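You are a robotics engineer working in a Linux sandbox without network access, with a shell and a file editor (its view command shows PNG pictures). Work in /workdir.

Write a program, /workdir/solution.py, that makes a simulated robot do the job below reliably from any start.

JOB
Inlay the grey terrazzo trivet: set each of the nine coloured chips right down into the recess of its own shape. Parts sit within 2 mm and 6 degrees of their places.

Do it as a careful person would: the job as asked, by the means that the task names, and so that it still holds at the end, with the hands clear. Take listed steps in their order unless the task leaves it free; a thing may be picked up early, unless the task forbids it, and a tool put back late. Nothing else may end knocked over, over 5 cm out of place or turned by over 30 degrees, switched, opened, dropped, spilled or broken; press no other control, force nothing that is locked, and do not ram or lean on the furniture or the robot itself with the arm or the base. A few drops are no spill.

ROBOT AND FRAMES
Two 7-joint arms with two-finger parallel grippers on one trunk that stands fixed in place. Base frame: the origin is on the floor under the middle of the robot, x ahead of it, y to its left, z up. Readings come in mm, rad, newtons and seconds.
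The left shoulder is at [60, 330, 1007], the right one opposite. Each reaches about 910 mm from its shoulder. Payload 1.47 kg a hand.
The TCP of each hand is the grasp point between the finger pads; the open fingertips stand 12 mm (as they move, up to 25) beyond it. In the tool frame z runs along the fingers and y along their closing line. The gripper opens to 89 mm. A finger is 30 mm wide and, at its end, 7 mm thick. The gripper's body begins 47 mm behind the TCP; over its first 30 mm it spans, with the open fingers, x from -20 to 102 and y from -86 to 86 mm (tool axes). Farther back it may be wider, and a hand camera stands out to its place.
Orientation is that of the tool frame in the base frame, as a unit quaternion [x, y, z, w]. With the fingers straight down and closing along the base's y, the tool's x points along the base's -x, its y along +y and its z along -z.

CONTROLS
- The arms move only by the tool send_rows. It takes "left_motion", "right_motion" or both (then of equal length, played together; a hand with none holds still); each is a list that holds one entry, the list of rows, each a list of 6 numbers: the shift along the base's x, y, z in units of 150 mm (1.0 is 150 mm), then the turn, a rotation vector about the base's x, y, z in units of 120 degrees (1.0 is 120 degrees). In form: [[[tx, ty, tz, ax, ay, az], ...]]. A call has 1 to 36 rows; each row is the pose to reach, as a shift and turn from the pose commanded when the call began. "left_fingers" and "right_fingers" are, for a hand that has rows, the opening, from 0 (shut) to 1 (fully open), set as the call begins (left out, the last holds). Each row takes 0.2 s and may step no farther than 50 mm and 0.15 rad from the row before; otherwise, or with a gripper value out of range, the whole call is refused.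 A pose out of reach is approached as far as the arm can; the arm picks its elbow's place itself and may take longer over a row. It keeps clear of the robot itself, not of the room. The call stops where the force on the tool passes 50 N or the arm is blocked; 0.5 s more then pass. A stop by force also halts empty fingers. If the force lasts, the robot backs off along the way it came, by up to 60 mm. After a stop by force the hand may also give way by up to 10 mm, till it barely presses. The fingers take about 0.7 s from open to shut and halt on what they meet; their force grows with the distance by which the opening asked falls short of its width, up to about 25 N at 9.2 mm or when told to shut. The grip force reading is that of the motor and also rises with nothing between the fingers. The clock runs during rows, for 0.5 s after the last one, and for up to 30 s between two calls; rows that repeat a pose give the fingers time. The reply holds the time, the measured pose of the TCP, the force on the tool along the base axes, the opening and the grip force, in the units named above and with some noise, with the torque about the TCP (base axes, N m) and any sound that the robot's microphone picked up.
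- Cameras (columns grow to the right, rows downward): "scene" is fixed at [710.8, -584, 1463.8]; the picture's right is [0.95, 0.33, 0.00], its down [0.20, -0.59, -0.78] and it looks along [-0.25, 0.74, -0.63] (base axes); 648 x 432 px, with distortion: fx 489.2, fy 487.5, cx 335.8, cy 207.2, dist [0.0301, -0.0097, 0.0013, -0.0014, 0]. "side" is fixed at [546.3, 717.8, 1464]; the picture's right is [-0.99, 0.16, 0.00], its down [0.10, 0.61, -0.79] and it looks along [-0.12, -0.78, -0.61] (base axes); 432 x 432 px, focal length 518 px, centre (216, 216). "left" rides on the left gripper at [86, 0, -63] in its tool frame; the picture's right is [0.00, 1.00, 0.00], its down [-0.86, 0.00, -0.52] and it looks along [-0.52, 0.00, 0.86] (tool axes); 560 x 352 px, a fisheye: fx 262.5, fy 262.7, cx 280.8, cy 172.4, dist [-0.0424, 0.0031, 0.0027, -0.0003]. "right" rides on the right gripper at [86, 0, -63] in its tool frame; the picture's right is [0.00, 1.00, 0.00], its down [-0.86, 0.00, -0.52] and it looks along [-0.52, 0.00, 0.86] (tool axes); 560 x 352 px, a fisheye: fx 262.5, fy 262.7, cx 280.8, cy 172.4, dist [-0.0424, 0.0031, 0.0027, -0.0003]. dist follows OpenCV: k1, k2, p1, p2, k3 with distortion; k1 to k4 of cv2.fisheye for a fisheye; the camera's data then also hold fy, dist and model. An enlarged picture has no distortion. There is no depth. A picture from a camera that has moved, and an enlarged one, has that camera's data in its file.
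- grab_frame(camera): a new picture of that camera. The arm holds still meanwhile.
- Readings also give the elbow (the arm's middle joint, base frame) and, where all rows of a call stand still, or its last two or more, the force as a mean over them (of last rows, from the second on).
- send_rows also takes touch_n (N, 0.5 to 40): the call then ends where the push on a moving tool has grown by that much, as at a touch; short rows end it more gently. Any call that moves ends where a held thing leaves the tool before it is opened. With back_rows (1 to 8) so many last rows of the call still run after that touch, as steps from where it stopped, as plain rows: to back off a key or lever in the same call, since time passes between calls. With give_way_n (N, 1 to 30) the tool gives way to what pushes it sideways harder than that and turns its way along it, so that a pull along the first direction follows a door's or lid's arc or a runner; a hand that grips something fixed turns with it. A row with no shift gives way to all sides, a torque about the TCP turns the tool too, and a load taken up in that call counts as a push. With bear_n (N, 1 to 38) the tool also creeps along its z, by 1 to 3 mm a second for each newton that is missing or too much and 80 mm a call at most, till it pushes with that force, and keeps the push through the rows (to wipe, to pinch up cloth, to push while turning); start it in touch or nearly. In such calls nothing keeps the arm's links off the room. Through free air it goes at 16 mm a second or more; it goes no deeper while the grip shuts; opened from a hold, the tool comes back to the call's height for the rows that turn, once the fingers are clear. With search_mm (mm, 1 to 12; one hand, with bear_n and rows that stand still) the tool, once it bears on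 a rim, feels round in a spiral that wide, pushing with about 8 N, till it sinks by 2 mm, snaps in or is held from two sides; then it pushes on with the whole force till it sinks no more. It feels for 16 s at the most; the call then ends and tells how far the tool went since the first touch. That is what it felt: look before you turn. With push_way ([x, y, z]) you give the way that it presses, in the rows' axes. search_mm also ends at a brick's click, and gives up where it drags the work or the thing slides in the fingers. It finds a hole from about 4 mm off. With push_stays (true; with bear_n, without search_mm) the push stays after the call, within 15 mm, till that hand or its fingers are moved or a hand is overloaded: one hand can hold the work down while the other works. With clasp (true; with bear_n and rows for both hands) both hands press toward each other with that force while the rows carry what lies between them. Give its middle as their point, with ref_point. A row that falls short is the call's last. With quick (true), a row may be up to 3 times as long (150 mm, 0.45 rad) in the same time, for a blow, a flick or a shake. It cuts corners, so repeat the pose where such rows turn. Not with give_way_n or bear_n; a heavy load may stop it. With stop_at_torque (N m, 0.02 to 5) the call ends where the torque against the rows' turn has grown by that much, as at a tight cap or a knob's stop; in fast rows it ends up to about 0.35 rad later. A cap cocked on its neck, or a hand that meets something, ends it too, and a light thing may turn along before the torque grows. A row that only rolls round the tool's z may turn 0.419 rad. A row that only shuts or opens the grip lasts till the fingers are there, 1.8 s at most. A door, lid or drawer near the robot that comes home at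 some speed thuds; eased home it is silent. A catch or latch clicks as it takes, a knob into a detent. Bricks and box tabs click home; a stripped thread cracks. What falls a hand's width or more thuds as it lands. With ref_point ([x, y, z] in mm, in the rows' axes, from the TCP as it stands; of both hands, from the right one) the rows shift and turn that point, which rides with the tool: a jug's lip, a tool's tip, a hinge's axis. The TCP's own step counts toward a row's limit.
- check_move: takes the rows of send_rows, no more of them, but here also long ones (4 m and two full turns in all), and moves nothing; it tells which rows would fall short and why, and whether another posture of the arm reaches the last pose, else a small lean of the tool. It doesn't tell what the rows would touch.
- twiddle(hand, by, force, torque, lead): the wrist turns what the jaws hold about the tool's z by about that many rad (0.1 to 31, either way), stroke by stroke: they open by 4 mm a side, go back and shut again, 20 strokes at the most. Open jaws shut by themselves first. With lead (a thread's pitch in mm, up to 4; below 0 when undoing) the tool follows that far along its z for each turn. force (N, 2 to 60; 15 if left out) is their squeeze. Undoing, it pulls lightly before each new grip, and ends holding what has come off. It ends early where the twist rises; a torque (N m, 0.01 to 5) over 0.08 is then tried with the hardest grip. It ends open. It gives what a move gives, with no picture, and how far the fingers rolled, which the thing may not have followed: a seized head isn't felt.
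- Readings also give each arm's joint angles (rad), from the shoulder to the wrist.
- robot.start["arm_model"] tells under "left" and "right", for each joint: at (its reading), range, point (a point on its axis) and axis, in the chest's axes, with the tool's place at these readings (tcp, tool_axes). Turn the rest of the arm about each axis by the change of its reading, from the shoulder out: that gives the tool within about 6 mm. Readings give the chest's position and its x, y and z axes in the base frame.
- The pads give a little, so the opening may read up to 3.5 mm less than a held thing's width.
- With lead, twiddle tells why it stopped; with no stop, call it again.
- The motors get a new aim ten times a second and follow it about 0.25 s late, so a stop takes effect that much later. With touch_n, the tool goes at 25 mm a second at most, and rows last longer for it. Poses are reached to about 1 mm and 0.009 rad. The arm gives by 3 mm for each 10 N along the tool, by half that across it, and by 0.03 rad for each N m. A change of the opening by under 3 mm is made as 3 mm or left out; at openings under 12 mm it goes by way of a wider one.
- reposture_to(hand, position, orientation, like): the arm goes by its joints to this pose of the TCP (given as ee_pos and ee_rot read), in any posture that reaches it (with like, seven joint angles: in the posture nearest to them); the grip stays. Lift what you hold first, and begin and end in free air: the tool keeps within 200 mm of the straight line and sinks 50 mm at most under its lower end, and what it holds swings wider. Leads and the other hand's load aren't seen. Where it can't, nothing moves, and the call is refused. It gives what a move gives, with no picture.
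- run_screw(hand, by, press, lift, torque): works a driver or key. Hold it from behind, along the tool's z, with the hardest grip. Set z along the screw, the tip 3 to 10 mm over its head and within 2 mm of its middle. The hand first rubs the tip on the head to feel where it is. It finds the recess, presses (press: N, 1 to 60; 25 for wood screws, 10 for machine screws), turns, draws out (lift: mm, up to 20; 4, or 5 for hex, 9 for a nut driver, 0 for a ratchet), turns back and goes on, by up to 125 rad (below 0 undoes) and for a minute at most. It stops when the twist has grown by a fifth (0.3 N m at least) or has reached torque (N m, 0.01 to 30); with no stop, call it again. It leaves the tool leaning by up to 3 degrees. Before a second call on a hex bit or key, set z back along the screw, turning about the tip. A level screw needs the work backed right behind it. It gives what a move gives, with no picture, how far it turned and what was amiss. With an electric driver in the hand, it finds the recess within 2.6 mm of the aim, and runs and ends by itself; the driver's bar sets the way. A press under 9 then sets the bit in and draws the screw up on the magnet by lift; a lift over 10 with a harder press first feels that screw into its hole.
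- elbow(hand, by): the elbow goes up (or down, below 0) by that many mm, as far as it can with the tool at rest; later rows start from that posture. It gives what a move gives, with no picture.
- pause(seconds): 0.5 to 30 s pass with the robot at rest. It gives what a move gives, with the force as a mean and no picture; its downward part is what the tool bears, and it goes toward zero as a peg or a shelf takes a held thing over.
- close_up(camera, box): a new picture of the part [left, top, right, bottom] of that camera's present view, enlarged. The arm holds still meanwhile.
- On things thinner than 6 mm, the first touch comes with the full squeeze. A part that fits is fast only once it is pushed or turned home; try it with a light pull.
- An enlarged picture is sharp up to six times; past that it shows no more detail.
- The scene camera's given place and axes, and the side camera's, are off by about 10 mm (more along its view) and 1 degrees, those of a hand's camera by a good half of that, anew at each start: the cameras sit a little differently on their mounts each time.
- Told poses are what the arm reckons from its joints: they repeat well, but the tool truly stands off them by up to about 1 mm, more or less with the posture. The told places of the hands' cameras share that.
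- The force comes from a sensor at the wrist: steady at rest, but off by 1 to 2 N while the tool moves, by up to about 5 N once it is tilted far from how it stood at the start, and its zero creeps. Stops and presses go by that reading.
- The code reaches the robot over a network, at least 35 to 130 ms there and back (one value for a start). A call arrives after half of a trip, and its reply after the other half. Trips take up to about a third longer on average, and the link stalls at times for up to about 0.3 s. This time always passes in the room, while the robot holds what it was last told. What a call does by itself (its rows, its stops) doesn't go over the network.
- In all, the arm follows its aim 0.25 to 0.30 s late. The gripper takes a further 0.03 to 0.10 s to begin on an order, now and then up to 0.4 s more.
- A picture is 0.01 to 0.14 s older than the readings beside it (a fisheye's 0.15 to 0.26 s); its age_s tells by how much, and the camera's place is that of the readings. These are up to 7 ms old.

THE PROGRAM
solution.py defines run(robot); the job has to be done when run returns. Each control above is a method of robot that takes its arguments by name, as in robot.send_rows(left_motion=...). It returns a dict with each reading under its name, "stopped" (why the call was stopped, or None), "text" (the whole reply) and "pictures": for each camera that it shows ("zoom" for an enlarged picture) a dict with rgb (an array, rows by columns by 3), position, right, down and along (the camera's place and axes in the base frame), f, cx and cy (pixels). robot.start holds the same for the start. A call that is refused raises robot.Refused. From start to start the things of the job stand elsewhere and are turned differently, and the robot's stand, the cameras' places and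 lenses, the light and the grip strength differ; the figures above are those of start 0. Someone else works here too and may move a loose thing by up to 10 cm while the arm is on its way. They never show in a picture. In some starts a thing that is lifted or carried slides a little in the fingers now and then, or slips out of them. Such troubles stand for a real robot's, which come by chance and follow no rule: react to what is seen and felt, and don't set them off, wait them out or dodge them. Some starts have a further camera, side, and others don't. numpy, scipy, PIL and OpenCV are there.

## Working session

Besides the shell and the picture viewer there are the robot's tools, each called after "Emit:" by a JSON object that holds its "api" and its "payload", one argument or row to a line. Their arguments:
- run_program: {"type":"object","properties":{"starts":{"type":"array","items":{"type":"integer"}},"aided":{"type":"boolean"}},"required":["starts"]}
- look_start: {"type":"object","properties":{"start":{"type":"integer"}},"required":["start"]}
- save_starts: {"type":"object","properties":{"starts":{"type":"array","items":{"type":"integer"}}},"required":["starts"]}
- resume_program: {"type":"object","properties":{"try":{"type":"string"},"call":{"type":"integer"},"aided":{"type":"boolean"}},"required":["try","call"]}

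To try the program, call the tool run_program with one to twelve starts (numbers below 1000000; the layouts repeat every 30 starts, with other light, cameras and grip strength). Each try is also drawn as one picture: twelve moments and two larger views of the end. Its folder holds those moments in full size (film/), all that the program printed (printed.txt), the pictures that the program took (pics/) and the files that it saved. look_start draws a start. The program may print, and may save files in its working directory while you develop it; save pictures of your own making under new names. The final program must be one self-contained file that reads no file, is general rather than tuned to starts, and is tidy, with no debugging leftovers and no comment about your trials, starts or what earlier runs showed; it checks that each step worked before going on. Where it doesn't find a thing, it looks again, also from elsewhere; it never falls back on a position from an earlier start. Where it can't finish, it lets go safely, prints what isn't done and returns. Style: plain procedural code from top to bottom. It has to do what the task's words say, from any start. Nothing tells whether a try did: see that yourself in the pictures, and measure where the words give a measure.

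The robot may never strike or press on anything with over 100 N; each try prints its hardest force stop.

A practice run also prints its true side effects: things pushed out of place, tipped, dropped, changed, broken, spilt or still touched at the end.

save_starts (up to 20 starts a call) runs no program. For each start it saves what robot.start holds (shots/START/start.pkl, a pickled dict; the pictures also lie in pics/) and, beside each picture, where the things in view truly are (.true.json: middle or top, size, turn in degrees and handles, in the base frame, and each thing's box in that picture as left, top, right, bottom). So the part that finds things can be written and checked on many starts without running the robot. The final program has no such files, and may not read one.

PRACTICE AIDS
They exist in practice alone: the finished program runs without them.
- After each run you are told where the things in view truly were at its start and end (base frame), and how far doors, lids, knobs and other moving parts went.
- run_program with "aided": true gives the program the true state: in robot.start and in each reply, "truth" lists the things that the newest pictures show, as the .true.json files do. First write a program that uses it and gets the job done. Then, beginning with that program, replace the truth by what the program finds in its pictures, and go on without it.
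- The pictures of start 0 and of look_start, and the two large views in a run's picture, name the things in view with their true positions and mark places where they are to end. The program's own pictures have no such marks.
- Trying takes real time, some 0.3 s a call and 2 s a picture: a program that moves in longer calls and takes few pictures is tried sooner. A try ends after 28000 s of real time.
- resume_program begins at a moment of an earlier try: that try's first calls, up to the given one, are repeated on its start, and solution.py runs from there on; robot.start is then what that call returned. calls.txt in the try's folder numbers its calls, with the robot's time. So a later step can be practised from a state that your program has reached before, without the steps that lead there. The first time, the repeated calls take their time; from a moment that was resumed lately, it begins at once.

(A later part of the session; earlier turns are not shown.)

```bash
cd /workdir && cat exp1.py && cat t15.py && cat off.py && cat build.sh final.sh src/dev.py
```

```text
from off import *
import time,sys
from math import sin,cos
for k,v in vars(S).items():
    if not k.startswith('__') and k!='show': globals()[k]=v
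P=NS(sat=0.2,along=3.5,out=0.5,rev=0.6,dil=1.5,window=32,count=12,lifts=(0,7,14,23),reaches=(4,2.5,1.8,1.2,1.2),glare=False,pw=2,slift=(0,14))
def edge_maps(view,name,point,half):
    pitch=0.5; plane=flat_pose(*point)
    flat=from_above(view,unlikeness(view,name),plane,half,pitch)
    shown=cv2.dilate(from_above(view,view.hidden,plane,half,pitch,1),np.ones((7,7)))==0
    ys,xs=np.mgrid[-16:17,-16:17]*pitch; rises=[]
    for way in np.radians(np.arange(0,180,10)):
        out,along=xs*cos(way)+ys*sin(way),ys*cos(way)-xs*sin(way)
        kernel=out*np.exp(-0.5*((out/P.out)**2+(along/P.along)**2))
        rises.append(cv2.filter2D(flat,-1,2*kernel/abs(kernel).sum())*shown)
    rises=np.vstack([rises,np.negative(rises)])
    clear=np.tanh(rises/P.sat)*abs(rises/(rises.max(0)+1e-3))**P.pw
    clear=np.maximum(clear,-P.rev*clear*(name=='black'))
    n=int(P.dil*4)+1
    return np.array([cv2.dilate(l,cv2.getStructuringElement(cv2.MORPH_ELLIPSE,(n,n)))[::2,::2] for l in clear])
def likely_poses2(view,name,point,stances,count,window,lifts):
    size=42
    maps=np.lib.stride_tricks.sliding_window_view(edge_maps(view,name,point,size+window),(2*window+1,)*2,(1,2))
    eye,peaks=view.camera[:3,3]-point,[]
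    for stance in stances:
        trials=[]
        for yaw in np.radians(np.arange(0,360,6)):
            pose=flat_pose(0,0,-CHIP_HEIGHT,yaw)@stance; best=(-1,None)
            for lift in lifts:
                corners=place(pose,chip_corners(name))+eye*lift/eye[2]
                shadow=(corners+(eye-corners)*corners[:,2:]/(corners[:,2:]-eye[2]))[:,:2]
                rim=shadow[cv2.convexHull(np.float32(shadow),returnPoints=False).ravel()]
                rim=np.vstack([rim,rim[0]]); run=np.r_[0,np.cumsum(np.linalg.norm(np.diff(rim,axis=0),axis=1))]
                at=np.linspace(0,run[-1],48,endpoint=False)+.3
                x,y=(np.round(np.interp(at,run,c)).astype(int)+size for c in rim.T)
                d=np.diff(rim,axis=0)[np.searchsorted(run,at)-1]
                k=np.round(np.degrees(np.arctan2(-d[:,0],d[:,1]))/10).astype(int)%36
                _,score,_,spot=cv2.minMaxLoc(maps[k,y,x].mean(0))
                if score>best[0]: best=(score,flat_pose(*(point+np.r_[np.array(spot)-window,0]))@pose)
            trials.append(best)
        peaks+=[t for i,t in enumerate(trials) if t[0]>=max(trials[i-1][0],trials[(i+1)%len(trials)][0])]
    return sorted(peaks,key=lambda p:-p[0])[:count]
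def stances_of(name):
    return [rolled(name,0,0),rolled(name,0,np.pi)]+[rolled(name,side,a) for side in range(len(OUTLINE[name])) for a in np.radians([45,90,135])]
def match2(views,name,point):
    fits=[]; eye=views[0].camera[:3,3]
    for rank,(score,pose) in enumerate(likely_poses2(views[0],name,point,stances_of(name),P.count,P.window,P.slift)):
        ray=eye-place(pose,CENTRE)
        for lift in P.lifts:
            f=fit_chip(views,name,flat_pose(*(ray*lift/ray[2]))@pose,FREE,P.reaches,glare=P.glare); f.rank=rank; f.score=score; f.lift=lift; fits.append(f)
    return best_of(fits)
if __name__=='__main__':
    O=[o for o in pickle.load(open('studies.pkl','rb')) if o['name']=='black']
    for a in sys.argv[1:]: exec('P.'+a)
    for i in (0,9,12,19,21,24,26,28,29,34,35,40,44,48,50,54,67,70,71,72,77,90,94,96,98, 52,56,61,63,83,86,88):
        o=O[i]; t=time.time(); vs=views_of(o); f=match2(vs,'black',o['point']); face,tilt,_=lie_of('black',f.pose)
        print(i,o['rest'].split()[-2],'->',round(f.agreement,2),'rank',f.rank,round(f.score,2),f.lift,show(f.pose)[:4],face,round(np.degrees(tilt)),round(lowest('black',f.pose)-vs[0].job.trivet[2,3]+14,1),round(time.time()-t,1),flush=True)
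from off import *
import pickle,os,re,sys
n=0
for d in sorted(sum((glob.glob(g) for g in sys.argv[1:]),[])):
    if not os.path.exists(d+'/notes.txt') or 'STUDY' not in open(d+'/notes.txt').read(): continue
    R=Run(d); seen=[]
    for line in open(d+'/notes.txt'):
        m=re.match(r'#(\d+) STUDY (\w+) (\[.*?\]) (\[.*?\]) (.*)',line)
        if not m: continue
        c=int(m[1]); pt=np.array(eval(m[3])); name=m[2]; old=eval(m[4])
        if any(n==name and (S.apart(pt,p)<4 or name!='black' and S.apart(pt,p)<15 and abs(np.array(q)-old)[:4].max()<2) for n,p,q in seen): continue
        seen.append((name,pt,old))
        Ls=[l for l in R.looks if l['call']<=c][-3:]
        if Ls[-1]['call']!=c: continue
        vs=[(L,R.log[L['call']-1][2],R.start['pictures'][L['arm']['hand']]) for L in Ls]
        pickle.dump(dict(run=d[5:],call=c,name=name,point=pt,old=old,rest=m[5],views=vs),open(f'st/{name}_{d[5:]}_{c:04d}.pkl','wb'))
import pickle, glob, types, numpy as np, cv2
from types import SimpleNamespace as NS
from lib import save, tile, truth
def code(*names):
    m=types.ModuleType('s'); m.note=lambda *a:None; m.show=lambda p:0
    for n in names or sorted(glob.glob('/workdir/src/[a-e]_*.py')): exec(compile(open(n).read(),n,'exec'),m.__dict__)
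    return m
S=code()
def show(p): return np.r_[p[:3,3],np.degrees(S.Rotation.from_matrix(p[:3,:3]).as_euler('ZYX'))].round(2).tolist()
class Run:
    def __init__(s,n,st='*'):
        s.dir=n if isinstance(n,str) else glob.glob(f'/workdir/runs/{n:03d}_start{st}')[0]; s.start,s.log,s.looks=pickle.load(open(s.dir+'/log.pkl','rb'))
        s.no=int(s.dir.split('start')[-1].split('_')[0])
    def view(s,L):
        if isinstance(L,int): L=[l for l in s.looks if l['call']==L][0]
        r=s.log[L['call']-1][2]
        arm=NS(**L['arm'],lens=s.start['pictures'][L['arm']['hand']])
        job=NS(robot=NS(close_up=lambda **k:r),trivet=L['trivet'],seated=L['seated'],chips=L['chips'])
        v=S.look(job,arm,L['points']); v.rgb=r['pictures']['zoom']['rgb']; v.job=job; v.arm=arm; v.L=L
        return v
def draw(v,edges,pose=None,im=None,scale=1):
    im=(v.rgb if im is None else im)
    if im.ndim==2: im=np.dstack([np.uint8(np.clip((im-im.min())/(np.ptp(im)+1e-9)*255,0,255))]*3)
    im=cv2.resize(im,None,fx=scale,fy=scale).copy()
    for e in edges:
        ag=getattr(e,'agrees',e.seen)
        for p,a,sn in zip(e.pixels,ag,e.seen):
            if sn: cv2.circle(im,tuple(int(x) for x in np.round(((p+.5)*scale-.5)*8)),12,(0,255,0) if a else (255,0,255),-1,shift=3)
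    return im
def views_of(o):
    vs=[]
    for L,r,lens in o['views']:
        arm=NS(**L['arm'],lens=lens); job=NS(robot=NS(close_up=lambda **k:r),trivet=L['trivet'],seated=L['seated'],chips=L['chips'])
        v=S.look(job,arm,L['points']); v.rgb=r['pictures']['zoom']['rgb']; v.job=job; v.arm=arm; vs.append(v)
    return [vs[1],vs[0],vs[2]]
#!/bin/bash
cd /workdir; cat src/[a-e]_*.py src/dev.py > solution.py; python3 -m py_compile solution.py
#!/bin/bash
cd /workdir
cat src/[a-d]_*.py | grep -v "^ *note(" | sed -e 's/, swell=0.0)/)/' -e 's/, swell=change\[6\])/)/' > solution.py
python3 -m py_compile solution.py
awk 'length>100{print "LONG", FNR}' solution.py
python3 - <<'PY'
import ast,re,collections
src=open('/workdir/solution.py').read(); tree=ast.parse(src)
loads=collections.Counter(n.id for n in ast.walk(tree) if isinstance(n,ast.Name) and isinstance(n.ctx,ast.Load))
top=[]
for n in tree.body:
    if isinstance(n,(ast.FunctionDef,ast.ClassDef)): top.append(n.name)
    elif isinstance(n,ast.Assign): top+= [x.id for t in n.targets for x in ast.walk(t) if isinstance(x,ast.Name)]
    elif isinstance(n,(ast.Import,ast.ImportFrom)): top+=[(a.asname or a.name) for a in n.names]
print('unused top:',[t for t in top if not loads[t] and t!='run'])
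for f in ast.walk(tree):
    if isinstance(f,ast.FunctionDef):
        l={n.id for n in ast.walk(f) if isinstance(n,ast.Name) and isinstance(n.ctx,ast.Load)}
        s={n.id for n in ast.walk(f) if isinstance(n,ast.Name) and isinstance(n.ctx,ast.Store)}|{a.arg for a in f.args.args}
        if s-l-{'_'}: print(f.name,'unused',s-l-{'_'})
attrs=collections.Counter(n.attr for n in ast.walk(tree) if isinstance(n,ast.Attribute) and isinstance(n.ctx,ast.Load))
for c in ast.walk(tree):
    if isinstance(c,ast.Call) and getattr(c.func,'id','')=='SimpleNamespace':
        for k in c.keywords:
            if k.arg and not attrs[k.arg]: print('unused field',k.arg)
import builtins
known=set(top)|set(dir(builtins))|{n.id for n in ast.walk(tree) if isinstance(n,ast.Name) and isinstance(n.ctx,ast.Store)}|{n.arg for n in ast.walk(tree) if isinstance(n,ast.arg)}|{n.name for n in ast.walk(tree) if isinstance(n,(ast.FunctionDef,ast.ExceptHandler))}
print('undefined:',set(loads)-known, 'lines',src.count('\n'))
PY


import pickle as _pickle, time as _time, sys as _sys, copy as _copy
CHAOS=3
HEM=5
class _Rec:
    def __init__(s,robot): s._r=robot; s.start=robot.start; s.Refused=robot.Refused; s.log=[]
    def __getattr__(s,n):
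        def f(**k):
            try: r=getattr(s._r,n)(**k)
            except s.Refused as e: note('REFUSED',n,e); raise
            s.log.append((n,k,r))
            if n=='reposture_to': note('reposture',k['hand'],np.array(r[k['hand']+'_joint angles']))
            if r.get('stopped') and 'changed by as much' not in r['stopped'] or 'sound' in r['text'] or 'out of reach' in r['text']: note('STOP',r.get('stopped'),[l[:200] for l in r['text'].split('\n') if 'sound' in l or 'reach' in l])
            return r
        return f
_looks=[]
_look=look
_step=None
def look(job,arm,points):
    v=_look(job,arm,points)
    a={k:_copy.deepcopy(x) for k,x in vars(arm).items() if k!='lens'}
    _looks.append(dict(call=len(job.robot.log),arm=a,points=np.array(points),trivet=_copy.deepcopy(job.trivet),seated=set(job.seated),chips=_copy.deepcopy(job.chips),step=_step,by=[_sys._getframe(i).f_code.co_name for i in (1,2,3)],name=_studying))
    return v
_do_step=do_step
def do_step(job,step):
    global _step; _step=step
    return _do_step(job,step)
_study=study; _studying=None
def study(job,name,point):
    global _studying; _studying=name
    try: return _study(job,name,point)
    finally: _studying=None
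_set_in=set_in; _dropped=set()
def set_in(job,arm,name,target):
    if CHAOS and name not in _dropped and len(_dropped)<CHAOS:
        _dropped.add(name); rng=np.random.default_rng(int(job.trivet[0,3]*10)+len(_dropped))
        spots=[s for s,c in free_spots(job,name) if s[1]*SIDE[arm.hand]>0 and s[0]>job.trivet[0,3]-25]
        p=spots[0] if spots and rng.random()<.5 else place(job.trivet,[rng.uniform(-10,50),SIDE[arm.hand]*rng.uniform(0,105)])
        lean=rng.uniform(.5,1.15); h=rng.uniform(0,25); note('CHAOS',name,p,np.degrees(lean),h)
        travel(job,arm,[*p[:2],travel_height(job,arm,lean)+h],yaw_at_turn(arm.hand,p,np.pi+rng.uniform(-.5,.5)),lean)
        w=arm.opening; set_fingers(job,arm,w+25); set_fingers(job,arm,w-7)
    if HEM and name not in _dropped and len(_dropped)<HEM and name in ('teal','green','black','red','pink','orange'):
        rng=np.random.default_rng(int(job.trivet[0,3]*10)+len(_dropped)); nrm=sides_of(OUTLINE[name])[0]
        for _ in range(300):
            n0=nrm[rng.integers(len(nrm))]; p=flat_pose(0,0,2,np.pi-atan2(n0[1],n0[0])+rng.choice([0,0,.3,-.3]))
            pose=job.trivet@flat_pose(0,0,0,rng.choice([0,1,3])*np.pi/2)@flat_pose(97.5-place(p,OUTLINE[name])[:,0].min(),rng.uniform(-70,70),0)@p
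            pos,yaw,lean=tool_for(pose,arm.load.pose)
            if can_reach(arm.hand,pos+[0,0,30],yaw,lean) and all(apart(q[:2,3],pose[:2,3])>68 for q in job.chips.values()):
                job.chips[name]=pose; free=any(usable(job,name,pose,upright_grips(name))); del job.chips[name]
                if free: continue
                _dropped.add(name); note('CHAOS',name,show(pose))
                travel(job,arm,pos,yaw,lean); lower(job,arm,pose,arm.load.pose,9,3,5)
                w=arm.opening; set_fingers(job,arm,w+6); rise(job,arm); set_fingers(job,arm,w-7)
                break
    return _set_in(job,arm,name,target)
def note(*a):
    line=' '.join(map(str,['#%d'%len(_rec.log),*[np.round(x,2).tolist() if isinstance(x,(np.ndarray,float,np.floating)) else x for x in a]]))
    open('notes.txt','a').write(line+'\n')
    if a[0] in ('TAMP','REFUSED') or len(a)>2 and isinstance(a[2],str) and a[2]=='clear' or a[0]=='STOP' and 'held thing' not in line: _print(line[:150])
_print=print
def print(*a): _print('#%d'%len(_rec.log),*a); open('notes.txt','a').write('#%d PRINT %s\n'%(len(_rec.log),a[0]))
def show(p):
    return np.r_[p[:3,3],np.degrees(Rotation.from_matrix(p[:3,:3]).as_euler('ZYX'))]
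_run=run
def run(robot):
    global _rec
    _rec=_Rec(robot)
    t=_time.time()
    try: _run(_rec)
    finally:
        _print('calls',len(_rec.log),'cpu',round(_time.process_time()),'wall',round(_time.time()-t),'clock',[r for _,_,r in _rec.log if 'clock' in r][-1]['clock'])
        _pickle.dump((robot.start,_rec.log,_looks),open('log.pkl','wb'))
```

```bash
cd /workdir && sed -n 325,434p src/a_base.py; sed -n 1,235p src/b_vision.py
```

```text
        name, arm.load = arm.load.name, None
        job.last_seen[name] = arm.position
        raise Slip(f"the {name} chip slipped out of the fingers")
    return reached


def move(job, arm, position, yaw=None, lean=None, step=40.0, opening=None, **options):
    """Go in a line, within reach and the way round that the wrist allows."""
    yaw = arm.yaw if yaw is None else yaw_at_turn(
        arm.hand, position, wrist_turn(arm.hand, position, yaw))
    lean = arm.lean if lean is None else lean
    begin, end = np.r_[arm.aim, arm.yaw, arm.lean], np.r_[position, yaw, lean]
    askew = (arm.aim_rotation * tool_rotation(arm.yaw, arm.lean).inv()).as_rotvec()
    count = 1 + int(max(np.linalg.norm((end - begin)[:3]) / step,
                        (np.linalg.norm((end - begin)[3:]) + np.linalg.norm(askew)) / 0.12))
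    shares = np.arange(1, count + 1) / count
    per_call = 18 if abs(yaw - arm.yaw) > 2.4 else 33
    arm.parked = False
    for first in range(0, count, per_call):
        poses = []
        for share in shares[first:first + per_call]:
            way = begin + share * (end - begin)
            rotation = Rotation.from_rotvec((1 - share) * askew) * tool_rotation(*way[3:])
            poses.append((within_reach(arm.hand, way[:3], *way[3:]), rotation))
        if share == 1:
            poses += [poses[-1]] * 2
        arm.yaw, arm.lean = way[3:]
        if not send(job, arm, poses, opening if first == 0 else None, **options):
            return False
    return True


def set_fingers(job, arm, opening):
    send(job, arm, [(arm.aim, arm.aim_rotation)] * 5, opening)


def travel_height(job, arm, lean):
    """TCP height at which the fingertips and a held chip pass over the parts."""
    hang = 25 * cos(lean) + FINGER_HALF * abs(sin(lean))
    if arm.load:
        held = pose_of([0, 0, 0], tool_rotation(0, lean)) @ arm.load.pose
        hang = max(hang, -lowest(arm.load.name, held))
    tops = [place(pose, chip_corners(name))[:, 2].max() for name, pose in job.chips.items()]
    seated_top = job.trivet[2, 3] + CHIP_HEIGHT - RECESS_DEPTH
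    return max([seated_top, *tops]) + (9 if arm.load else 20) + hang


def rise(job, arm):
    clear = travel_height(job, arm, arm.lean)
    if arm.aim[2] < clear - 2:
        move(job, arm, [*arm.aim[:2], clear], step=15)


def travel(job, arm, position, yaw, lean, opening=None):
    """Rise clear of the parts, then go to a pose above them."""
    if job.trivet is not None:
        rise(job, arm)
        position = [*position[:2], max(position[2], travel_height(job, arm, lean))]
    if arm.lean > FAR_LEAN >= lean:
        move(job, arm, arm.aim, lean=FAR_LEAN / 2)
    elif lean > FAR_LEAN >= arm.lean:
        move(job, arm, [*position[:2], max(position[2], arm.aim[2])], yaw, step=30)
    if move(job, arm, position, yaw, lean, step=30, opening=opening):
        return
    if arm.load is None:
        park(job, arm)
        if move(job, arm, position, yaw, lean, step=30, opening=opening):
            return
    raise Trouble(f"the {arm.hand} hand was stopped on its way")


def twist_of(arm):
    """How far the upper arm or the forearm is rolled out of its upright posture."""
    return max(abs(arm.joints[2]), abs(arm.joints[4]) / 3)


def park(job, arm):
    """Take a hand up and back, out of the other's way, and set its elbow upright again."""
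    if arm.parked:
        return
    home, turn = SHOULDER[arm.hand] + [340, 130 * SIDE[arm.hand], 90], np.radians(150)
    if arm.aim[2] < home[2] - 60:
        move(job, arm, [*arm.aim[:2], home[2] - 60], step=25)
    yaw = yaw_at_turn(arm.hand, home, turn)
    move(job, arm, home, yaw, 0.0)
    if twist_of(arm) > 0.25:
        upright = [-SIDE[arm.hand] * bearing(arm.hand, home), -0.4, 0, 2.0, 0, 1.5, turn - np.pi]
        with suppress(job.robot.Refused):
            read_arm(arm, job.robot.reposture_to(
                hand=arm.hand, position=home.tolist(), like=[float(angle) for angle in upright],
                orientation=tool_rotation(yaw, 0).as_quat().tolist()))
            aim_at_readings(arm)
    arm.parked = True


def take_arm(job, hand):
    """Make room for this hand, and return it."""
    for arm in job.arms.values():
        if arm.hand != hand or twist_of(arm) > 0.7:
            park(job, arm)
    job.hand, arm = hand, job.arms[hand]
    if arm.top is not None:
        set_top(job, arm.top)
    return arm


def nearer_arm(job, point):
    """The arm in use, unless the point lies well on the other one's side."""
    other = "right" if job.hand == "left" else "left"
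    return take_arm(job, other if point[1] * SIDE[other] > 90 else job.hand)


# ---------------------------------------------------------------- pictures

def look(job, arm, points):
    """An enlarged picture of the hand camera that shows these points."""
    lens = arm.lens
    camera = pose_of(arm.position, arm.rotation) @ arm.mount
    rays = place(np.linalg.inv(camera), points)
    aside = np.linalg.norm(rays[:, :2], axis=1) + 1e-9
    angle = np.minimum(np.arctan2(aside, rays[:, 2]), 0.72)
    radius = angle * np.polyval([*lens["dist"][3::-1], 1], angle ** 2)
    pixels = lens["f"] * rays[:, :2] * (radius / aside)[:, None] + [lens["cx"], lens["cy"]]
    size = np.array(lens["rgb"].shape[1::-1])
    middle = (pixels.min(0) + pixels.max(0)) / 2
    half = np.maximum(np.ptp(pixels, axis=0) / 2, 45)
    box = np.r_[np.maximum(middle - half, 0), np.minimum(middle + half, size)]
    picture = job.robot.close_up(camera=arm.hand, box=[int(v) for v in box])["pictures"]["zoom"]
    # The picture's axes give the tool's orientation more finely than the readings do.
    axes = np.array([picture["right"], picture["down"], picture["along"]]).T
    tool = pose_of(arm.position, Rotation.from_matrix(axes @ MOUNT[:3, :3].T))
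    logs = np.log(cv2.GaussianBlur(picture["rgb"].astype(np.float32), (0, 0), 0.8) + 6)
    view = SimpleNamespace(
        tool=tool, camera=tool @ arm.mount, f=picture["f"],
        centre=np.array([picture["cx"], picture["cy"]]), light=logs.mean(2),
        tint=(logs[..., ::2] - logs[..., 1:2] - arm.grey).astype(np.float32),
        hidden=np.zeros(logs.shape[:2], np.uint8))
    hide_fingers(view, arm.opening)
    return view


def project(view, points, camera=None):
    rays = place(np.linalg.inv(view.camera if camera is None else camera), points)
    return view.f * rays[..., :2] / np.maximum(rays[..., 2:], 1.0) + view.centre


def sample(image, pixels, outside=0):
    pixels = np.asarray(pixels, np.float32)
    grid = pixels.reshape(len(pixels), -1, 2)
    values = cv2.remap(image, grid[..., 0], grid[..., 1], cv2.INTER_LINEAR,
                       borderValue=(outside,) * 4)
    return values.reshape(pixels.shape[:-1] + image.shape[2:])


def cover(image, pixels, value=1):
    hull = cv2.convexHull(np.round(16 * np.clip(pixels, -2e4, 2e4)).astype(np.int32))
    return cv2.fillConvexPoly(image, hull, value, shift=4)


def hide_fingers(view, opening):
    tip, inner = fingertip_length(opening), opening / 2 - 1.5
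    for side in (1, -1):
        for outer, end in ((inner + FINGER_THICK + 3, tip + 1.5), (inner + 18, tip - 16),
                           (inner + 50, tip - 32)):
            base = rectangle(-FINGER_HALF - 2, FINGER_HALF + 2, side * inner, side * outer)
            block = np.vstack([at_height(base, end), at_height(base, -40)])
            cover(view.hidden, project(view, place(view.tool, block)))


def masked(view, hidden):
    return SimpleNamespace(**{**vars(view), "hidden": hidden})


def chip_pixels(view, name, pose, margin=0.0):
    outline = grown(OUTLINE[name], margin)
    block = np.vstack([at_height(outline, margin), at_height(outline, -CHIP_HEIGHT)])
    return project(view, place(pose, block))


def square_about(point, half):
    return place(flat_pose(*point), rectangle(-half, half, -half, half))


def from_above(view, image, pose, half, pitch, outside=0):
    """The picture laid flat on a pose's plane: columns along its x, rows along its y."""
    ticks = np.arange(-round(half / pitch), round(half / pitch) + 1) * pitch
    return sample(image, project(view, place(pose, np.dstack(np.meshgrid(ticks, ticks)))), outside)


def unlikeness(view, name):
    """A picture that is near 0 in this chip's colour and near 1 on neutral things."""
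    if name == "black":
        strength = np.linalg.norm(view.tint, axis=2)
        return view.light + 1.5 * np.clip(strength - 0.25, 0, 0.5)
    tint = np.array(TINT[name], np.float32)
    along = view.tint @ tint / (tint @ tint)
    across = view.tint @ (tint[::-1] * np.float32([1, -1])) / (tint @ tint)
    off_hue = np.maximum(abs(across) / np.maximum(along, 0.7) - 0.12, 0)
    return np.minimum(np.hypot(np.maximum(1 - along / 0.75, 0), 3 * off_hue), 1.3)


# ---------------------------------------------------------------- fitting outlines

def find_edges(view, image, pose, loops, reach):
    """Points along the loops, each with the steepest outward rise of the picture near it.

    If the picture has a second layer, a step either way in that one counts a little too.
    """
    points, normals = [], []
    for loop in loops:
        corners = project(view, place(pose, loop))
        for i in range(len(loop)):
            length = np.linalg.norm(loop[i] - loop[i - 1])
            way = corners[i] - corners[i - 1]
            if length < 3.5 or np.linalg.norm(way) < 6:
                continue
            normal = np.array([way[1], -way[0]]) / np.linalg.norm(way)
            normal *= np.sign(normal @ (corners[i] - corners.mean(0)))
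            for share in np.linspace(1.5 / length, 1 - 1.5 / length, int(length / 2) + 1):
                points.append(loop[i - 1] + share * (loop[i] - loop[i - 1]))
                normals.append(normal)
    points, normals = np.array(points).reshape(-1, 3), np.array(normals).reshape(-1, 2)
    pixels = project(view, place(pose, points))
    scale = view.f / np.maximum(place(np.linalg.inv(view.camera) @ pose, points)[:, 2], 1.0)
    edges = SimpleNamespace(points=points, normals=normals, scale=scale, pixels=pixels,
                            rise=np.zeros(len(points)), seen=np.zeros(len(points), bool))
    if len(points) == 0:
        return edges
    pitch = max(0.5 / np.median(scale), reach / 24)
    span = max(3, round(0.25 / pitch))
    ticks = np.arange(-round(reach / pitch) - span, round(reach / pitch) + span + 1) * pitch
    across = (normals * scale[:, None])[:, None, None]
    grid = (pixels[:, None, None] + ticks[:, None, None] * across
            + np.linspace(-1, 1, 7)[:, None] * across[..., ::-1] * [1, -1])
    profile = sample(image, grid).mean(2)
    kernel = np.sign(np.arange(-span, span + 1, dtype=np.float32))[None] / span
    rise = cv2.filter2D(profile, -1, kernel)[:, span:-span]
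    if rise.ndim == 3:
        rise = np.maximum(rise[..., 0], 0) + 0.4 * np.tanh(abs(rise[..., 1]) * 1.5)
    blind = (sample(view.hidden, grid, 1).max(2) > 0).astype(np.uint8)
    blind = cv2.dilate(blind, np.ones((1, 2 * span + 1), np.uint8))[:, span:-span] > 0
    ticks = ticks[span:-span]
    rise[blind] = 0
    best = (rise * np.exp(-0.5 * (ticks / reach) ** 2)).argmax(1)
    edges.rise = rise[np.arange(len(points)), best]
    near = abs(np.arange(len(ticks)) - best[:, None]) <= span
    weights = np.maximum(rise - 0.6 * edges.rise[:, None], 0) * near + 1e-9
    edges.pixels = pixels + normals * (scale * (weights @ ticks) / weights.sum(1))[:, None]
    edges.seen = ~blind[:, len(ticks) // 2]
    return edges


def edge_misses(view, edges, pose, camera=None):
    """How far the edges found lie outside those of the thing at this pose."""
    pixels = project(view, place(pose, edges.points), camera)
    return ((edges.pixels - pixels) * edges.normals).sum(1) / edges.scale


def fit_outline(sights, loops_from, expected, spread, reaches):
    """Fit a thing's pose to (view, picture) pairs; spread says how far it may be from expected.

    loops_from(eye) gives its outlines as seen from that point of its own frame.  A seventh
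    unknown takes up the swell that blur gives to all edges alike.  The result holds the pose,
    the share and the length of the outline in view that agrees with it, and the edges found.
    """
    change = np.zeros(7)
    stiffness = np.diag(1 / np.square([*spread, 0.3]))
    for reach in reaches:
        pose = expected @ small_pose(change)
        found = [find_edges(view, image, pose,
                            loops_from(place(np.linalg.inv(pose), view.camera[:3, 3])), reach)
                 for view, image in sights]
        seen = np.concatenate([edges.seen for edges in found])
        if seen.sum() < 12:
            return SimpleNamespace(pose=pose, agreement=0.0, length=0.0, edges=found, swell=0.0)

        def misses_at(trial):
            return np.concatenate([edge_misses(view, edges, expected @ small_pose(trial))
                                   for (view, _), edges in zip(sights, found)]) - trial[6]

        misses = misses_at(change)
        slopes = np.array([misses_at(change + 1e-4 * unit) - misses for unit in np.eye(7)]).T / 1e-4
        rise = np.concatenate([edges.rise for edges in found])
        trust = seen * np.clip(rise / 0.2, 0, 1) * 1000 / seen.sum()
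        step = np.zeros(7)
        for width in np.geomspace(reach, reach / 5, 6):
            weights = trust / (1 + ((misses + slopes @ step) / width) ** 2) ** 2
            step = np.linalg.solve(slopes.T * weights @ slopes + stiffness,
                                   -slopes.T * weights @ misses - stiffness @ change)
        change += step
        change[6] = np.clip(change[6], -0.5, 0.5)
    tolerance = np.concatenate([np.maximum(0.3, 0.8 / edges.scale) for edges in found])
    agrees = seen & (rise > 0.08) & (abs(misses_at(change)) < tolerance)
    for edges, part in zip(found, np.split(agrees, np.cumsum([len(e.seen) for e in found])[:-1])):
        edges.agrees = part
    return SimpleNamespace(pose=expected @ small_pose(change), agreement=agrees.sum() / seen.sum(),
                           length=2.0 * agrees.sum(), edges=found, swell=change[6])


# ---------------------------------------------------------------- the trivet

def floor_loops(names, eye):
    """The part of each recess's cork floor that is seen from the eye, drawn on the top face."""
    loops = []
    for name in names:
        outline, floor = place(recess_pose(name), OUTLINE[name])[:, :2], None
        for wider, depth in ((PLAY + CHAMFER, 0), (PLAY, CHAMFER), (PLAY, CORK_DEPTH)):
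            rim = grown(outline, wider)
            rim = np.float32(rim + (eye[:2] - rim) * depth / (eye[2] + depth))
            floor = rim if floor is None else cv2.intersectConvexConvex(floor, rim)[1]
            if floor is None:
                break
        else:
            loops.append(at_height(floor.reshape(-1, 2), 0))
    return loops


def fit_trivet(job, view, expected, spread, reaches, name=None):
    """Fit the trivet's pose to the cork floors of its empty recesses, hinged on the named one."""
    frame = recess_pose(name) if name else np.eye(4)
    back = np.linalg.inv(frame)
    empty = [name for name in PATTERN if name not in job.seated]

    def loops_from(eye):
        return [place(back, loop) for loop in floor_loops(empty, place(frame, eye))]

    shown = masked(view, view.hidden.copy())
    for other, pose in job.chips.items():
        if other in job.seated:
            pose = expected @ recess_pose(other, CHIP_HEIGHT - RECESS_DEPTH)
        cover(shown.hidden, chip_pixels(view, other, pose, 1.0))
    image = view.tint[..., 1] - view.tint[..., 0]
    fit = fit_outline([(shown, image)], loops_from, expected @ frame, spread, reaches)
    fit.pose = fit.pose @ back
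    return fit


def match_trivet(job, view, middle, half, heights, yaws):
    """The pose within half of the middle at which the pattern matches the picture best."""
    pitch, size = 2.0, 45
    pattern = np.zeros((2 * size + 1, 2 * size + 1, 2), np.float32)
    for name in PATTERN:
        cover(pattern, place(recess_pose(name), OUTLINE[name])[:, :2] / pitch + size,
              TINT[name if name in job.seated else "cork"])
    tint = cv2.GaussianBlur(view.tint, (0, 0), 1.5) * (view.hidden == 0)[..., None]
```

```bash
cd /workdir && cat src/d_work.py; tail -20 src/b_vision.py
```

```text
# ---------------------------------------------------------------- handling a chip

def tool_for(pose, held):
    """TCP position, yaw and lean that put a chip, held like this, at the pose."""
    yaw, lean = tool_angles(pose @ np.linalg.inv(held))
    foot = tool_rotation(yaw, lean).apply(place(held, 2 * CENTRE))
    return place(pose, 2 * CENTRE) - foot, yaw, lean


def lower(job, arm, pose, held, height, step, touch):
    """Bring the chip's place in the hand toward a height over the pose, till something is felt.

    The arm's present miss is allowed for.  Gives the height that was reached.
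    """
    position, yaw, lean = tool_for(pose, held)
    miss = (place(tool_pose(arm) @ held, CENTRE)
            - place(pose_of(arm.aim, arm.aim_rotation) @ held, CENTRE))
    move(job, arm, position + [0, 0, height] - miss, yaw, lean, step, touch_n=touch)
    note('  lower', height, show(np.linalg.inv(pose) @ tool_pose(arm) @ held), arm.push)
    return (place(tool_pose(arm) @ held, CENTRE) - place(pose, CENTRE))[2]


def look_at_chip(job, arm, name):
    """A picture of a chip; on the table, the parts that stand before it may hide some of it."""
    centre = place(job.chips[name], CENTRE)
    view = look(job, arm, square_about(centre, 45))
    if lies_ready(job, name, job.chips[name]):
        for part in neighbours(job, name, centre, 55):
            before = part[(part - centre)[:, :2] @ (view.camera[:3, 3] - centre)[:2] > 0]
            if len(before):
                cover(view.hidden, project(view, before))
    return view


def hover(job, arm, name, held, opening):
    """Bring the hand over a chip, and measure its pose anew from there."""
    pose = job.chips[name]
    travel(job, arm, *tool_for(pose, held), opening=opening)
    fit = fit_lying(look_at_chip(job, arm, name), name, pose)
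    note(' hover', show(np.linalg.inv(pose) @ fit.pose), fit.agreement, fit.length)
    if fit.agreement < (0.7 if lies_ready(job, name, pose) else 0.5):
        raise Trouble(f"the {name} chip is not where it was")
    job.chips[name] = fit.pose
    return fit.pose


def pick(job, arm, name, grip):
    """Grip a chip, and measure how it lies in the fingers."""
    pose, held = job.chips[name], np.linalg.inv(grip.tool)
    gap = 6 if fingers_fit(job, grip, pose, obstacles(job, name, pose[:3, 3]), 6) else 3.5
    pose = hover(job, arm, name, held, grip.width + 2 * gap)
    lower(job, arm, pose, held, 14, 5, 5)
    if not any(lower(job, arm, pose, held, 0, 2.5, 4) < 2 for _ in range(2)):
        raise Trouble(f"the fingers met something beside the {name} chip")
    set_fingers(job, arm, grip.width - 7)
    view = look_at_chip(job, arm, name)
    # The pads centre the chip and turn it square; along them it lies where the picture shows it.
    tips = view.tool @ held @ grip.tips
    jaws = flat_pose(*tips[:3, 3], tool_angles(tips)[0])
    pinched = view.tool @ held
    pinched = flat_pose(*pinched[:2, 3], pose[2, 3], tool_angles(tips)[0]
                        - tool_angles(pose @ grip.tips)[0]) @ flat_pose(*-pose[:3, 3]) @ pose
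    spread = [3, 0.12, 0.05, 0.001, 0.001, 0.005]
    fit = fit_chip([view], name, pinched, spread, (3, 2, 1.2, 1.2), jaws)
    note(' grip', arm.opening - grip.width, show(np.linalg.inv(pose) @ fit.pose), fit.agreement, fit.length, fit.swell)
    square = abs(arm.opening - grip.width) < 1.5 and fit.agreement > 0.5
    if not square and (lies_ready(job, name, pose) or not -5.5 < arm.opening - grip.width < 5):
        raise Trouble(f"the {name} chip does not lie right in the fingers")
    arm.load = SimpleNamespace(name=name, source=pose, width=grip.width,
                               pose=np.linalg.inv(view.tool) @ (fit.pose if square else pinched))
    forget(job, name)
    job.tamped.discard(name)


def release(job, arm, room):
    """Open the fingers by this much more, and lift them clear."""
    arm.load = None
    set_fingers(job, arm, arm.opening + room)
    rise(job, arm)


def find_recess(job, arm, target):
    """Hold the chip beside its recess and measure both; gives the pose to bring it to."""
    load = arm.load
    position, yaw, lean = tool_for(target, load.pose)
    # The chip stays well over the trivet, where a slip would not send it tumbling off the bench.
    for shift in np.outer((38, 28, 18), [cos(yaw), sin(yaw), 0]):
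        if not beside_trivet(job, target[:3, 3] + shift, -14):
            break
    travel(job, arm, position + shift, yaw, lean)
    chip = place(tool_pose(arm) @ load.pose, 1.2 * chip_corners(load.name))
    view = look(job, arm, np.vstack([square_about(place(target, 2 * CENTRE), 40), chip]))
    expected, spread = view.tool @ load.pose, [0.05, 0.05, 3, 0.001, 0.001, 0.001]
    fit = fit_chip([view], load.name, expected, spread, (5, 3, 2, 1.2, 1.2))
    note(' held', arm.opening - load.width, show(np.linalg.inv(expected) @ fit.pose), fit.agreement, fit.length, fit.swell)
    if fit.agreement > 0.7 and expected[2, 3] - fit.pose[2, 3] > 0.9:   # it has slid down
        load.pose = np.linalg.inv(view.tool) @ fit.pose
    cover(view.hidden, chip_pixels(view, load.name, view.tool @ load.pose, 1.5))
    spread = [3, 3, 0.1, 0.001, 0.001, 0.01]
    fit = fit_trivet(job, view, job.trivet, spread, (4, 2.5, 1.5, 1.2, 1.2), load.name)
    note(' recess', round(np.linalg.norm(shift)), show(np.linalg.inv(job.trivet @ recess_pose(load.name)) @ fit.pose @ recess_pose(load.name)), fit.agreement, fit.length, fit.swell)
    if fit.agreement < 0.5 or fit.length < 40:
        raise Trouble(f"the {load.name} chip's recess is not where it was")
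    return fit.pose @ np.linalg.inv(job.trivet) @ target


def press_home(job, arm, seat, held):
    """Lower a chip, or the fingertips on it, with a light push; gives how high it stays."""
    travel(job, arm, *tool_for(seat, held))
    rest = arm.push
    for goal, step, touch in ((13, 5, 5), (8, 2, 4), (-2.5, 1, 8), (-2.5, 1, 8), (-2.5, 1, 8)):
        height = lower(job, arm, seat, held, goal, step, touch)
        if height < 1.2 or arm.push - rest > 10:
            break
    return height


def tamp(job, name):
    """Press on a chip at its recess with the closed fingertips, and feel if it is right down."""
    arm = nearer_arm(job, job.chips[name][:3, 3])
    seat = seat_pose(job, name)
    point, yaw = seat[:3, 3], yaw_at_turn(arm.hand, seat[:3, 3], np.pi)
    lean = next((lean for lean in LEANS if can_reach(arm.hand, point + [0, 0, 40], yaw, lean)), 0.6)
    tool = (flat_pose(*point, yaw) @ tips_pose(-11 * np.sign(lean), 0, lean)
            @ flat_pose(0, 0, -fingertip_length(0)))
    held = np.linalg.inv(tool) @ seat
    job.tamped.add(name)
    travel(job, arm, *tool_for(seat, held), opening=0)
    height = press_home(job, arm, seat, held)
    note('TAMP', name, height, np.degrees(lean))
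    if height > 2.2 or looks_empty(job, look_from(job, arm, point, 200, 50), name):
        raise Trouble(f"the {name} chip is not right down")
    mark_seated(job, name)


def set_in(job, arm, name, target):
    """Set the held chip into its recess; where feel and sight leave a doubt, tamp it."""
    for _ in range(2):
        seat = find_recess(job, arm, target)
        height = press_home(job, arm, seat, arm.load.pose)
        if height < RECESS_DEPTH - 2:
            break
    if height > RECESS_DEPTH + 2:
        raise Trouble(f"something lies in the way of the {name} chip")
    job.chips[name] = seat
    release(job, arm, 7)
    if height < 1.5 and looks_seated(look_at_chip(job, arm, name), name, seat):
        mark_seated(job, name)
    else:
        tamp(job, name)


def touch_down(job, arm, target):
    """Carry the chip to a pose, and lower it till it touches."""
    load = arm.load
    travel(job, arm, *tool_for(target, load.pose))
    rest = arm.push
    for goal, step, touch in ((9, 5, 5), (-3, 1, 3), (-3, 1, 3), (-8, 1, 3)):
        height = lower(job, arm, target, load.pose, goal, step, touch)
        if height < 1 and goal > -8 and lies_ready(job, load.name, target) or arm.push - rest > 2.5:
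            break


def set_down(job, arm, target):
    load = arm.load
    touch_down(job, arm, target)
    job.chips[load.name] = target
    across = place(load.pose, chip_corners(load.name))[:, 1]
    release(job, arm, 2 * abs(across).max() - arm.opening + 7)


def tip_over(job, arm, target):
    """Stand the chip on the table, tip it past its balance, and draw the fingers off it."""
    name = arm.load.name
    touch_down(job, arm, target)
    tools = [flat_pose(0, 0, 1.5) @ tipping(name, target, angle) @ tool_pose(arm)
             for angle in np.linspace(0, TIP_TO, 10)]
    send(job, arm, [(tool[:3, 3], Rotation.from_matrix(tool[:3, :3])) for tool in tools],
         touch_n=10)
    arm.load, job.chips[name] = None, tipping(name, target, np.pi / 2) @ target
    set_fingers(job, arm, arm.opening + 4)
    send(job, arm, [(arm.aim + arm.aim_rotation.apply([0, 0, -back]), arm.aim_rotation)
                    for back in (3, 6, 9, 12, 16, 20, 30, 40)])
    move(job, arm, arm.aim + [0, 0, 20])


def slide(job, arm, name, grip, target):
    """Press on a chip with the closed fingertips, and draw it over the table."""
    held = np.linalg.inv(grip.tool)
    pose = hover(job, arm, name, held, 50)
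    set_fingers(job, arm, 0)
    if abs(press_home(job, arm, pose, held)) > 2:
        raise Trouble(f"the {name} chip was not felt under the fingertips")
    move(job, arm, arm.aim + target[:3, 3] - pose[:3, 3], step=2, bear_n=5, push_way=[0, 0, -1])
    aim_at_readings(arm)
    rise(job, arm)
    forget(job, name)
    if not study(job, name, target[:3, 3]) or apart(job.chips[name][:2, 3], pose[:2, 3]) < 7:
        raise Trouble(f"the {name} chip did not slide")


def do_step(job, step):
    """Bring a chip to the step's target, and make sure where it has got to."""
    name, arm = step.name, job.arms[step.grip.hand]
    level = arm.top - job.trivet[2, 3]
    take_arm(job, arm.hand)
    target = flat_pose(0, 0, level) @ step.target
    note(name, arm.hand, step.ending, step.cost, np.degrees(tool_angles(job.chips[name] @ step.grip.tool)), show(target))
    if step.ending == "clear":
        slide(job, arm, name, step.grip, target)
        return
    pick(job, arm, name, step.grip)
    if step.ending == "in":
        set_in(job, arm, name, target)
        return
    if step.ending == "over":
        tip_over(job, arm, target)
    else:
        set_down(job, arm, target)
    if not lies_ready(job, name, target) or name in job.doubted:
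        forget(job, name)
        if not study(job, name, job.last_seen[name]):
            raise Trouble(f"the {name} chip is not where it was put")


def let_go(job):
    """Put back what a hand still holds, and lift the fingers clear."""
    arm = job.arms[job.hand]
    with suppress(Trouble):
        if arm.load:
            set_down(job, arm, arm.load.source)
    if not arm.load and not arm.parked and job.trivet is not None:
        release(job, arm, 10)


# ---------------------------------------------------------------- the job

def prepare(job):
    """Find the trivet, calibrate both cameras on it, and find the chips."""
    for arm in job.arms.values():
        park(job, arm)
    find_trivet(job)
    job.strip = job.trivet[0, 3] + STRIP
    for hand in ("right", "left"):
        for _ in range(3):
            if calibrate(job, take_arm(job, hand)):
                break
            find_trivet(job)
        else:
            raise Trouble(f"the {hand} camera could not be calibrated")
        note('cal', change_of(np.linalg.inv(MOUNT) @ job.arms[hand].mount), show(job.trivet))
        survey(job, job.trivet[:3, 3] + [20, 215 * SIDE[hand], 0], 330, 150)
    find_chips(job)
    note_spots(job)


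def take_stock(job):
    """Look anew at the trivet, at the chips in it, and at all others."""
    for name in set(job.chips) - job.seated:
        forget(job, name)
    find_trivet(job)
    view = look_from(job, job.arms[job.hand], job.trivet[:3, 3], 270, 105)
    for name in sorted(job.seated):
        mark_seated(job, name)
        if looks_empty(job, view, name):
            forget(job, name)
    find_chips(job)


def work_on(job):
    """Take steps till there is none left or one goes wrong; tells whether there was one."""
    before = job.steps_left
    while job.steps_left > 0:
        near = [name for name, pose in job.chips.items() if name not in job.seated | job.tamped
                and is_near(name, pose, seat_pose(job, name), 4, 0.2)]
        step = None if near else next_step(job)
        if not near and step is None:
            break
        job.steps_left -= 1
        name = step.name if step else near[0]
        try:
            if step:
                do_step(job, step)
            else:
                tamp(job, name)
        except Trouble as trouble:
            print(f"Looking again: {trouble}.")
            job.doubted.add(name)
            if step:   # a slip may be mere chance, so it counts less against the grip
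                job.failed[name].append((step.grip.tips, 5 if isinstance(trouble, Slip) else 20))
            let_go(job)
            break
    return job.steps_left < before


def run(robot):
    job = SimpleNamespace(
        robot=robot, arms={hand: new_arm(robot.start, hand) for hand in SIDE}, hand="right",
        trivet=None, chips={}, seated=set(), last_seen={}, doubted=set(), tamped=set(),
        failed={name: [] for name in OUTLINE}, strip=None, spots=[], steps_left=80)
    try:
        prepare(job)
        work_on(job)
        take_stock(job)
        while work_on(job):
            take_stock(job)
    except (Trouble, robot.Refused) as trouble:
        print(f"Giving up: {trouble}.")
        let_go(job)
    for arm in job.arms.values():
        park(job, arm)
    left = [name for name in OUTLINE if name not in job.seated]
    print("Not set in: " + ", ".join(left) + "." if left else "All nine chips are set in.")
    leads = [(score, spot) for score, of, spot in leads if of == name]
    if last is not None:
        leads = [(score - apart(spot, last) / 500, spot) for score, spot in leads] + [(0.2, last)]
    for _, spot in sorted(leads, key=lambda lead: 0.2 * is_taken(job, lead[1]) - lead[0]):
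        if len(tried) < 4 and all(apart(spot, other) > 15 for other in tried):
            tried.append(spot)
            if study(job, name, spot):
                return


def find_chips(job):
    """Find all chips whose place is not known: first near the trivet, then farther out."""
    for aside, distance, half in ((215, 330, 150), (330, 380, 220)):
        leads = []
        for side in (SIDE[job.hand], 0, -SIDE[job.hand]):
            if len(job.chips) < len(OUTLINE):
                leads += survey(job, job.trivet[:3, 3] + [20, side * aside, 0], distance, half)
        for name in OUTLINE:
            if name not in job.chips:
                follow_leads(job, name, leads)
```

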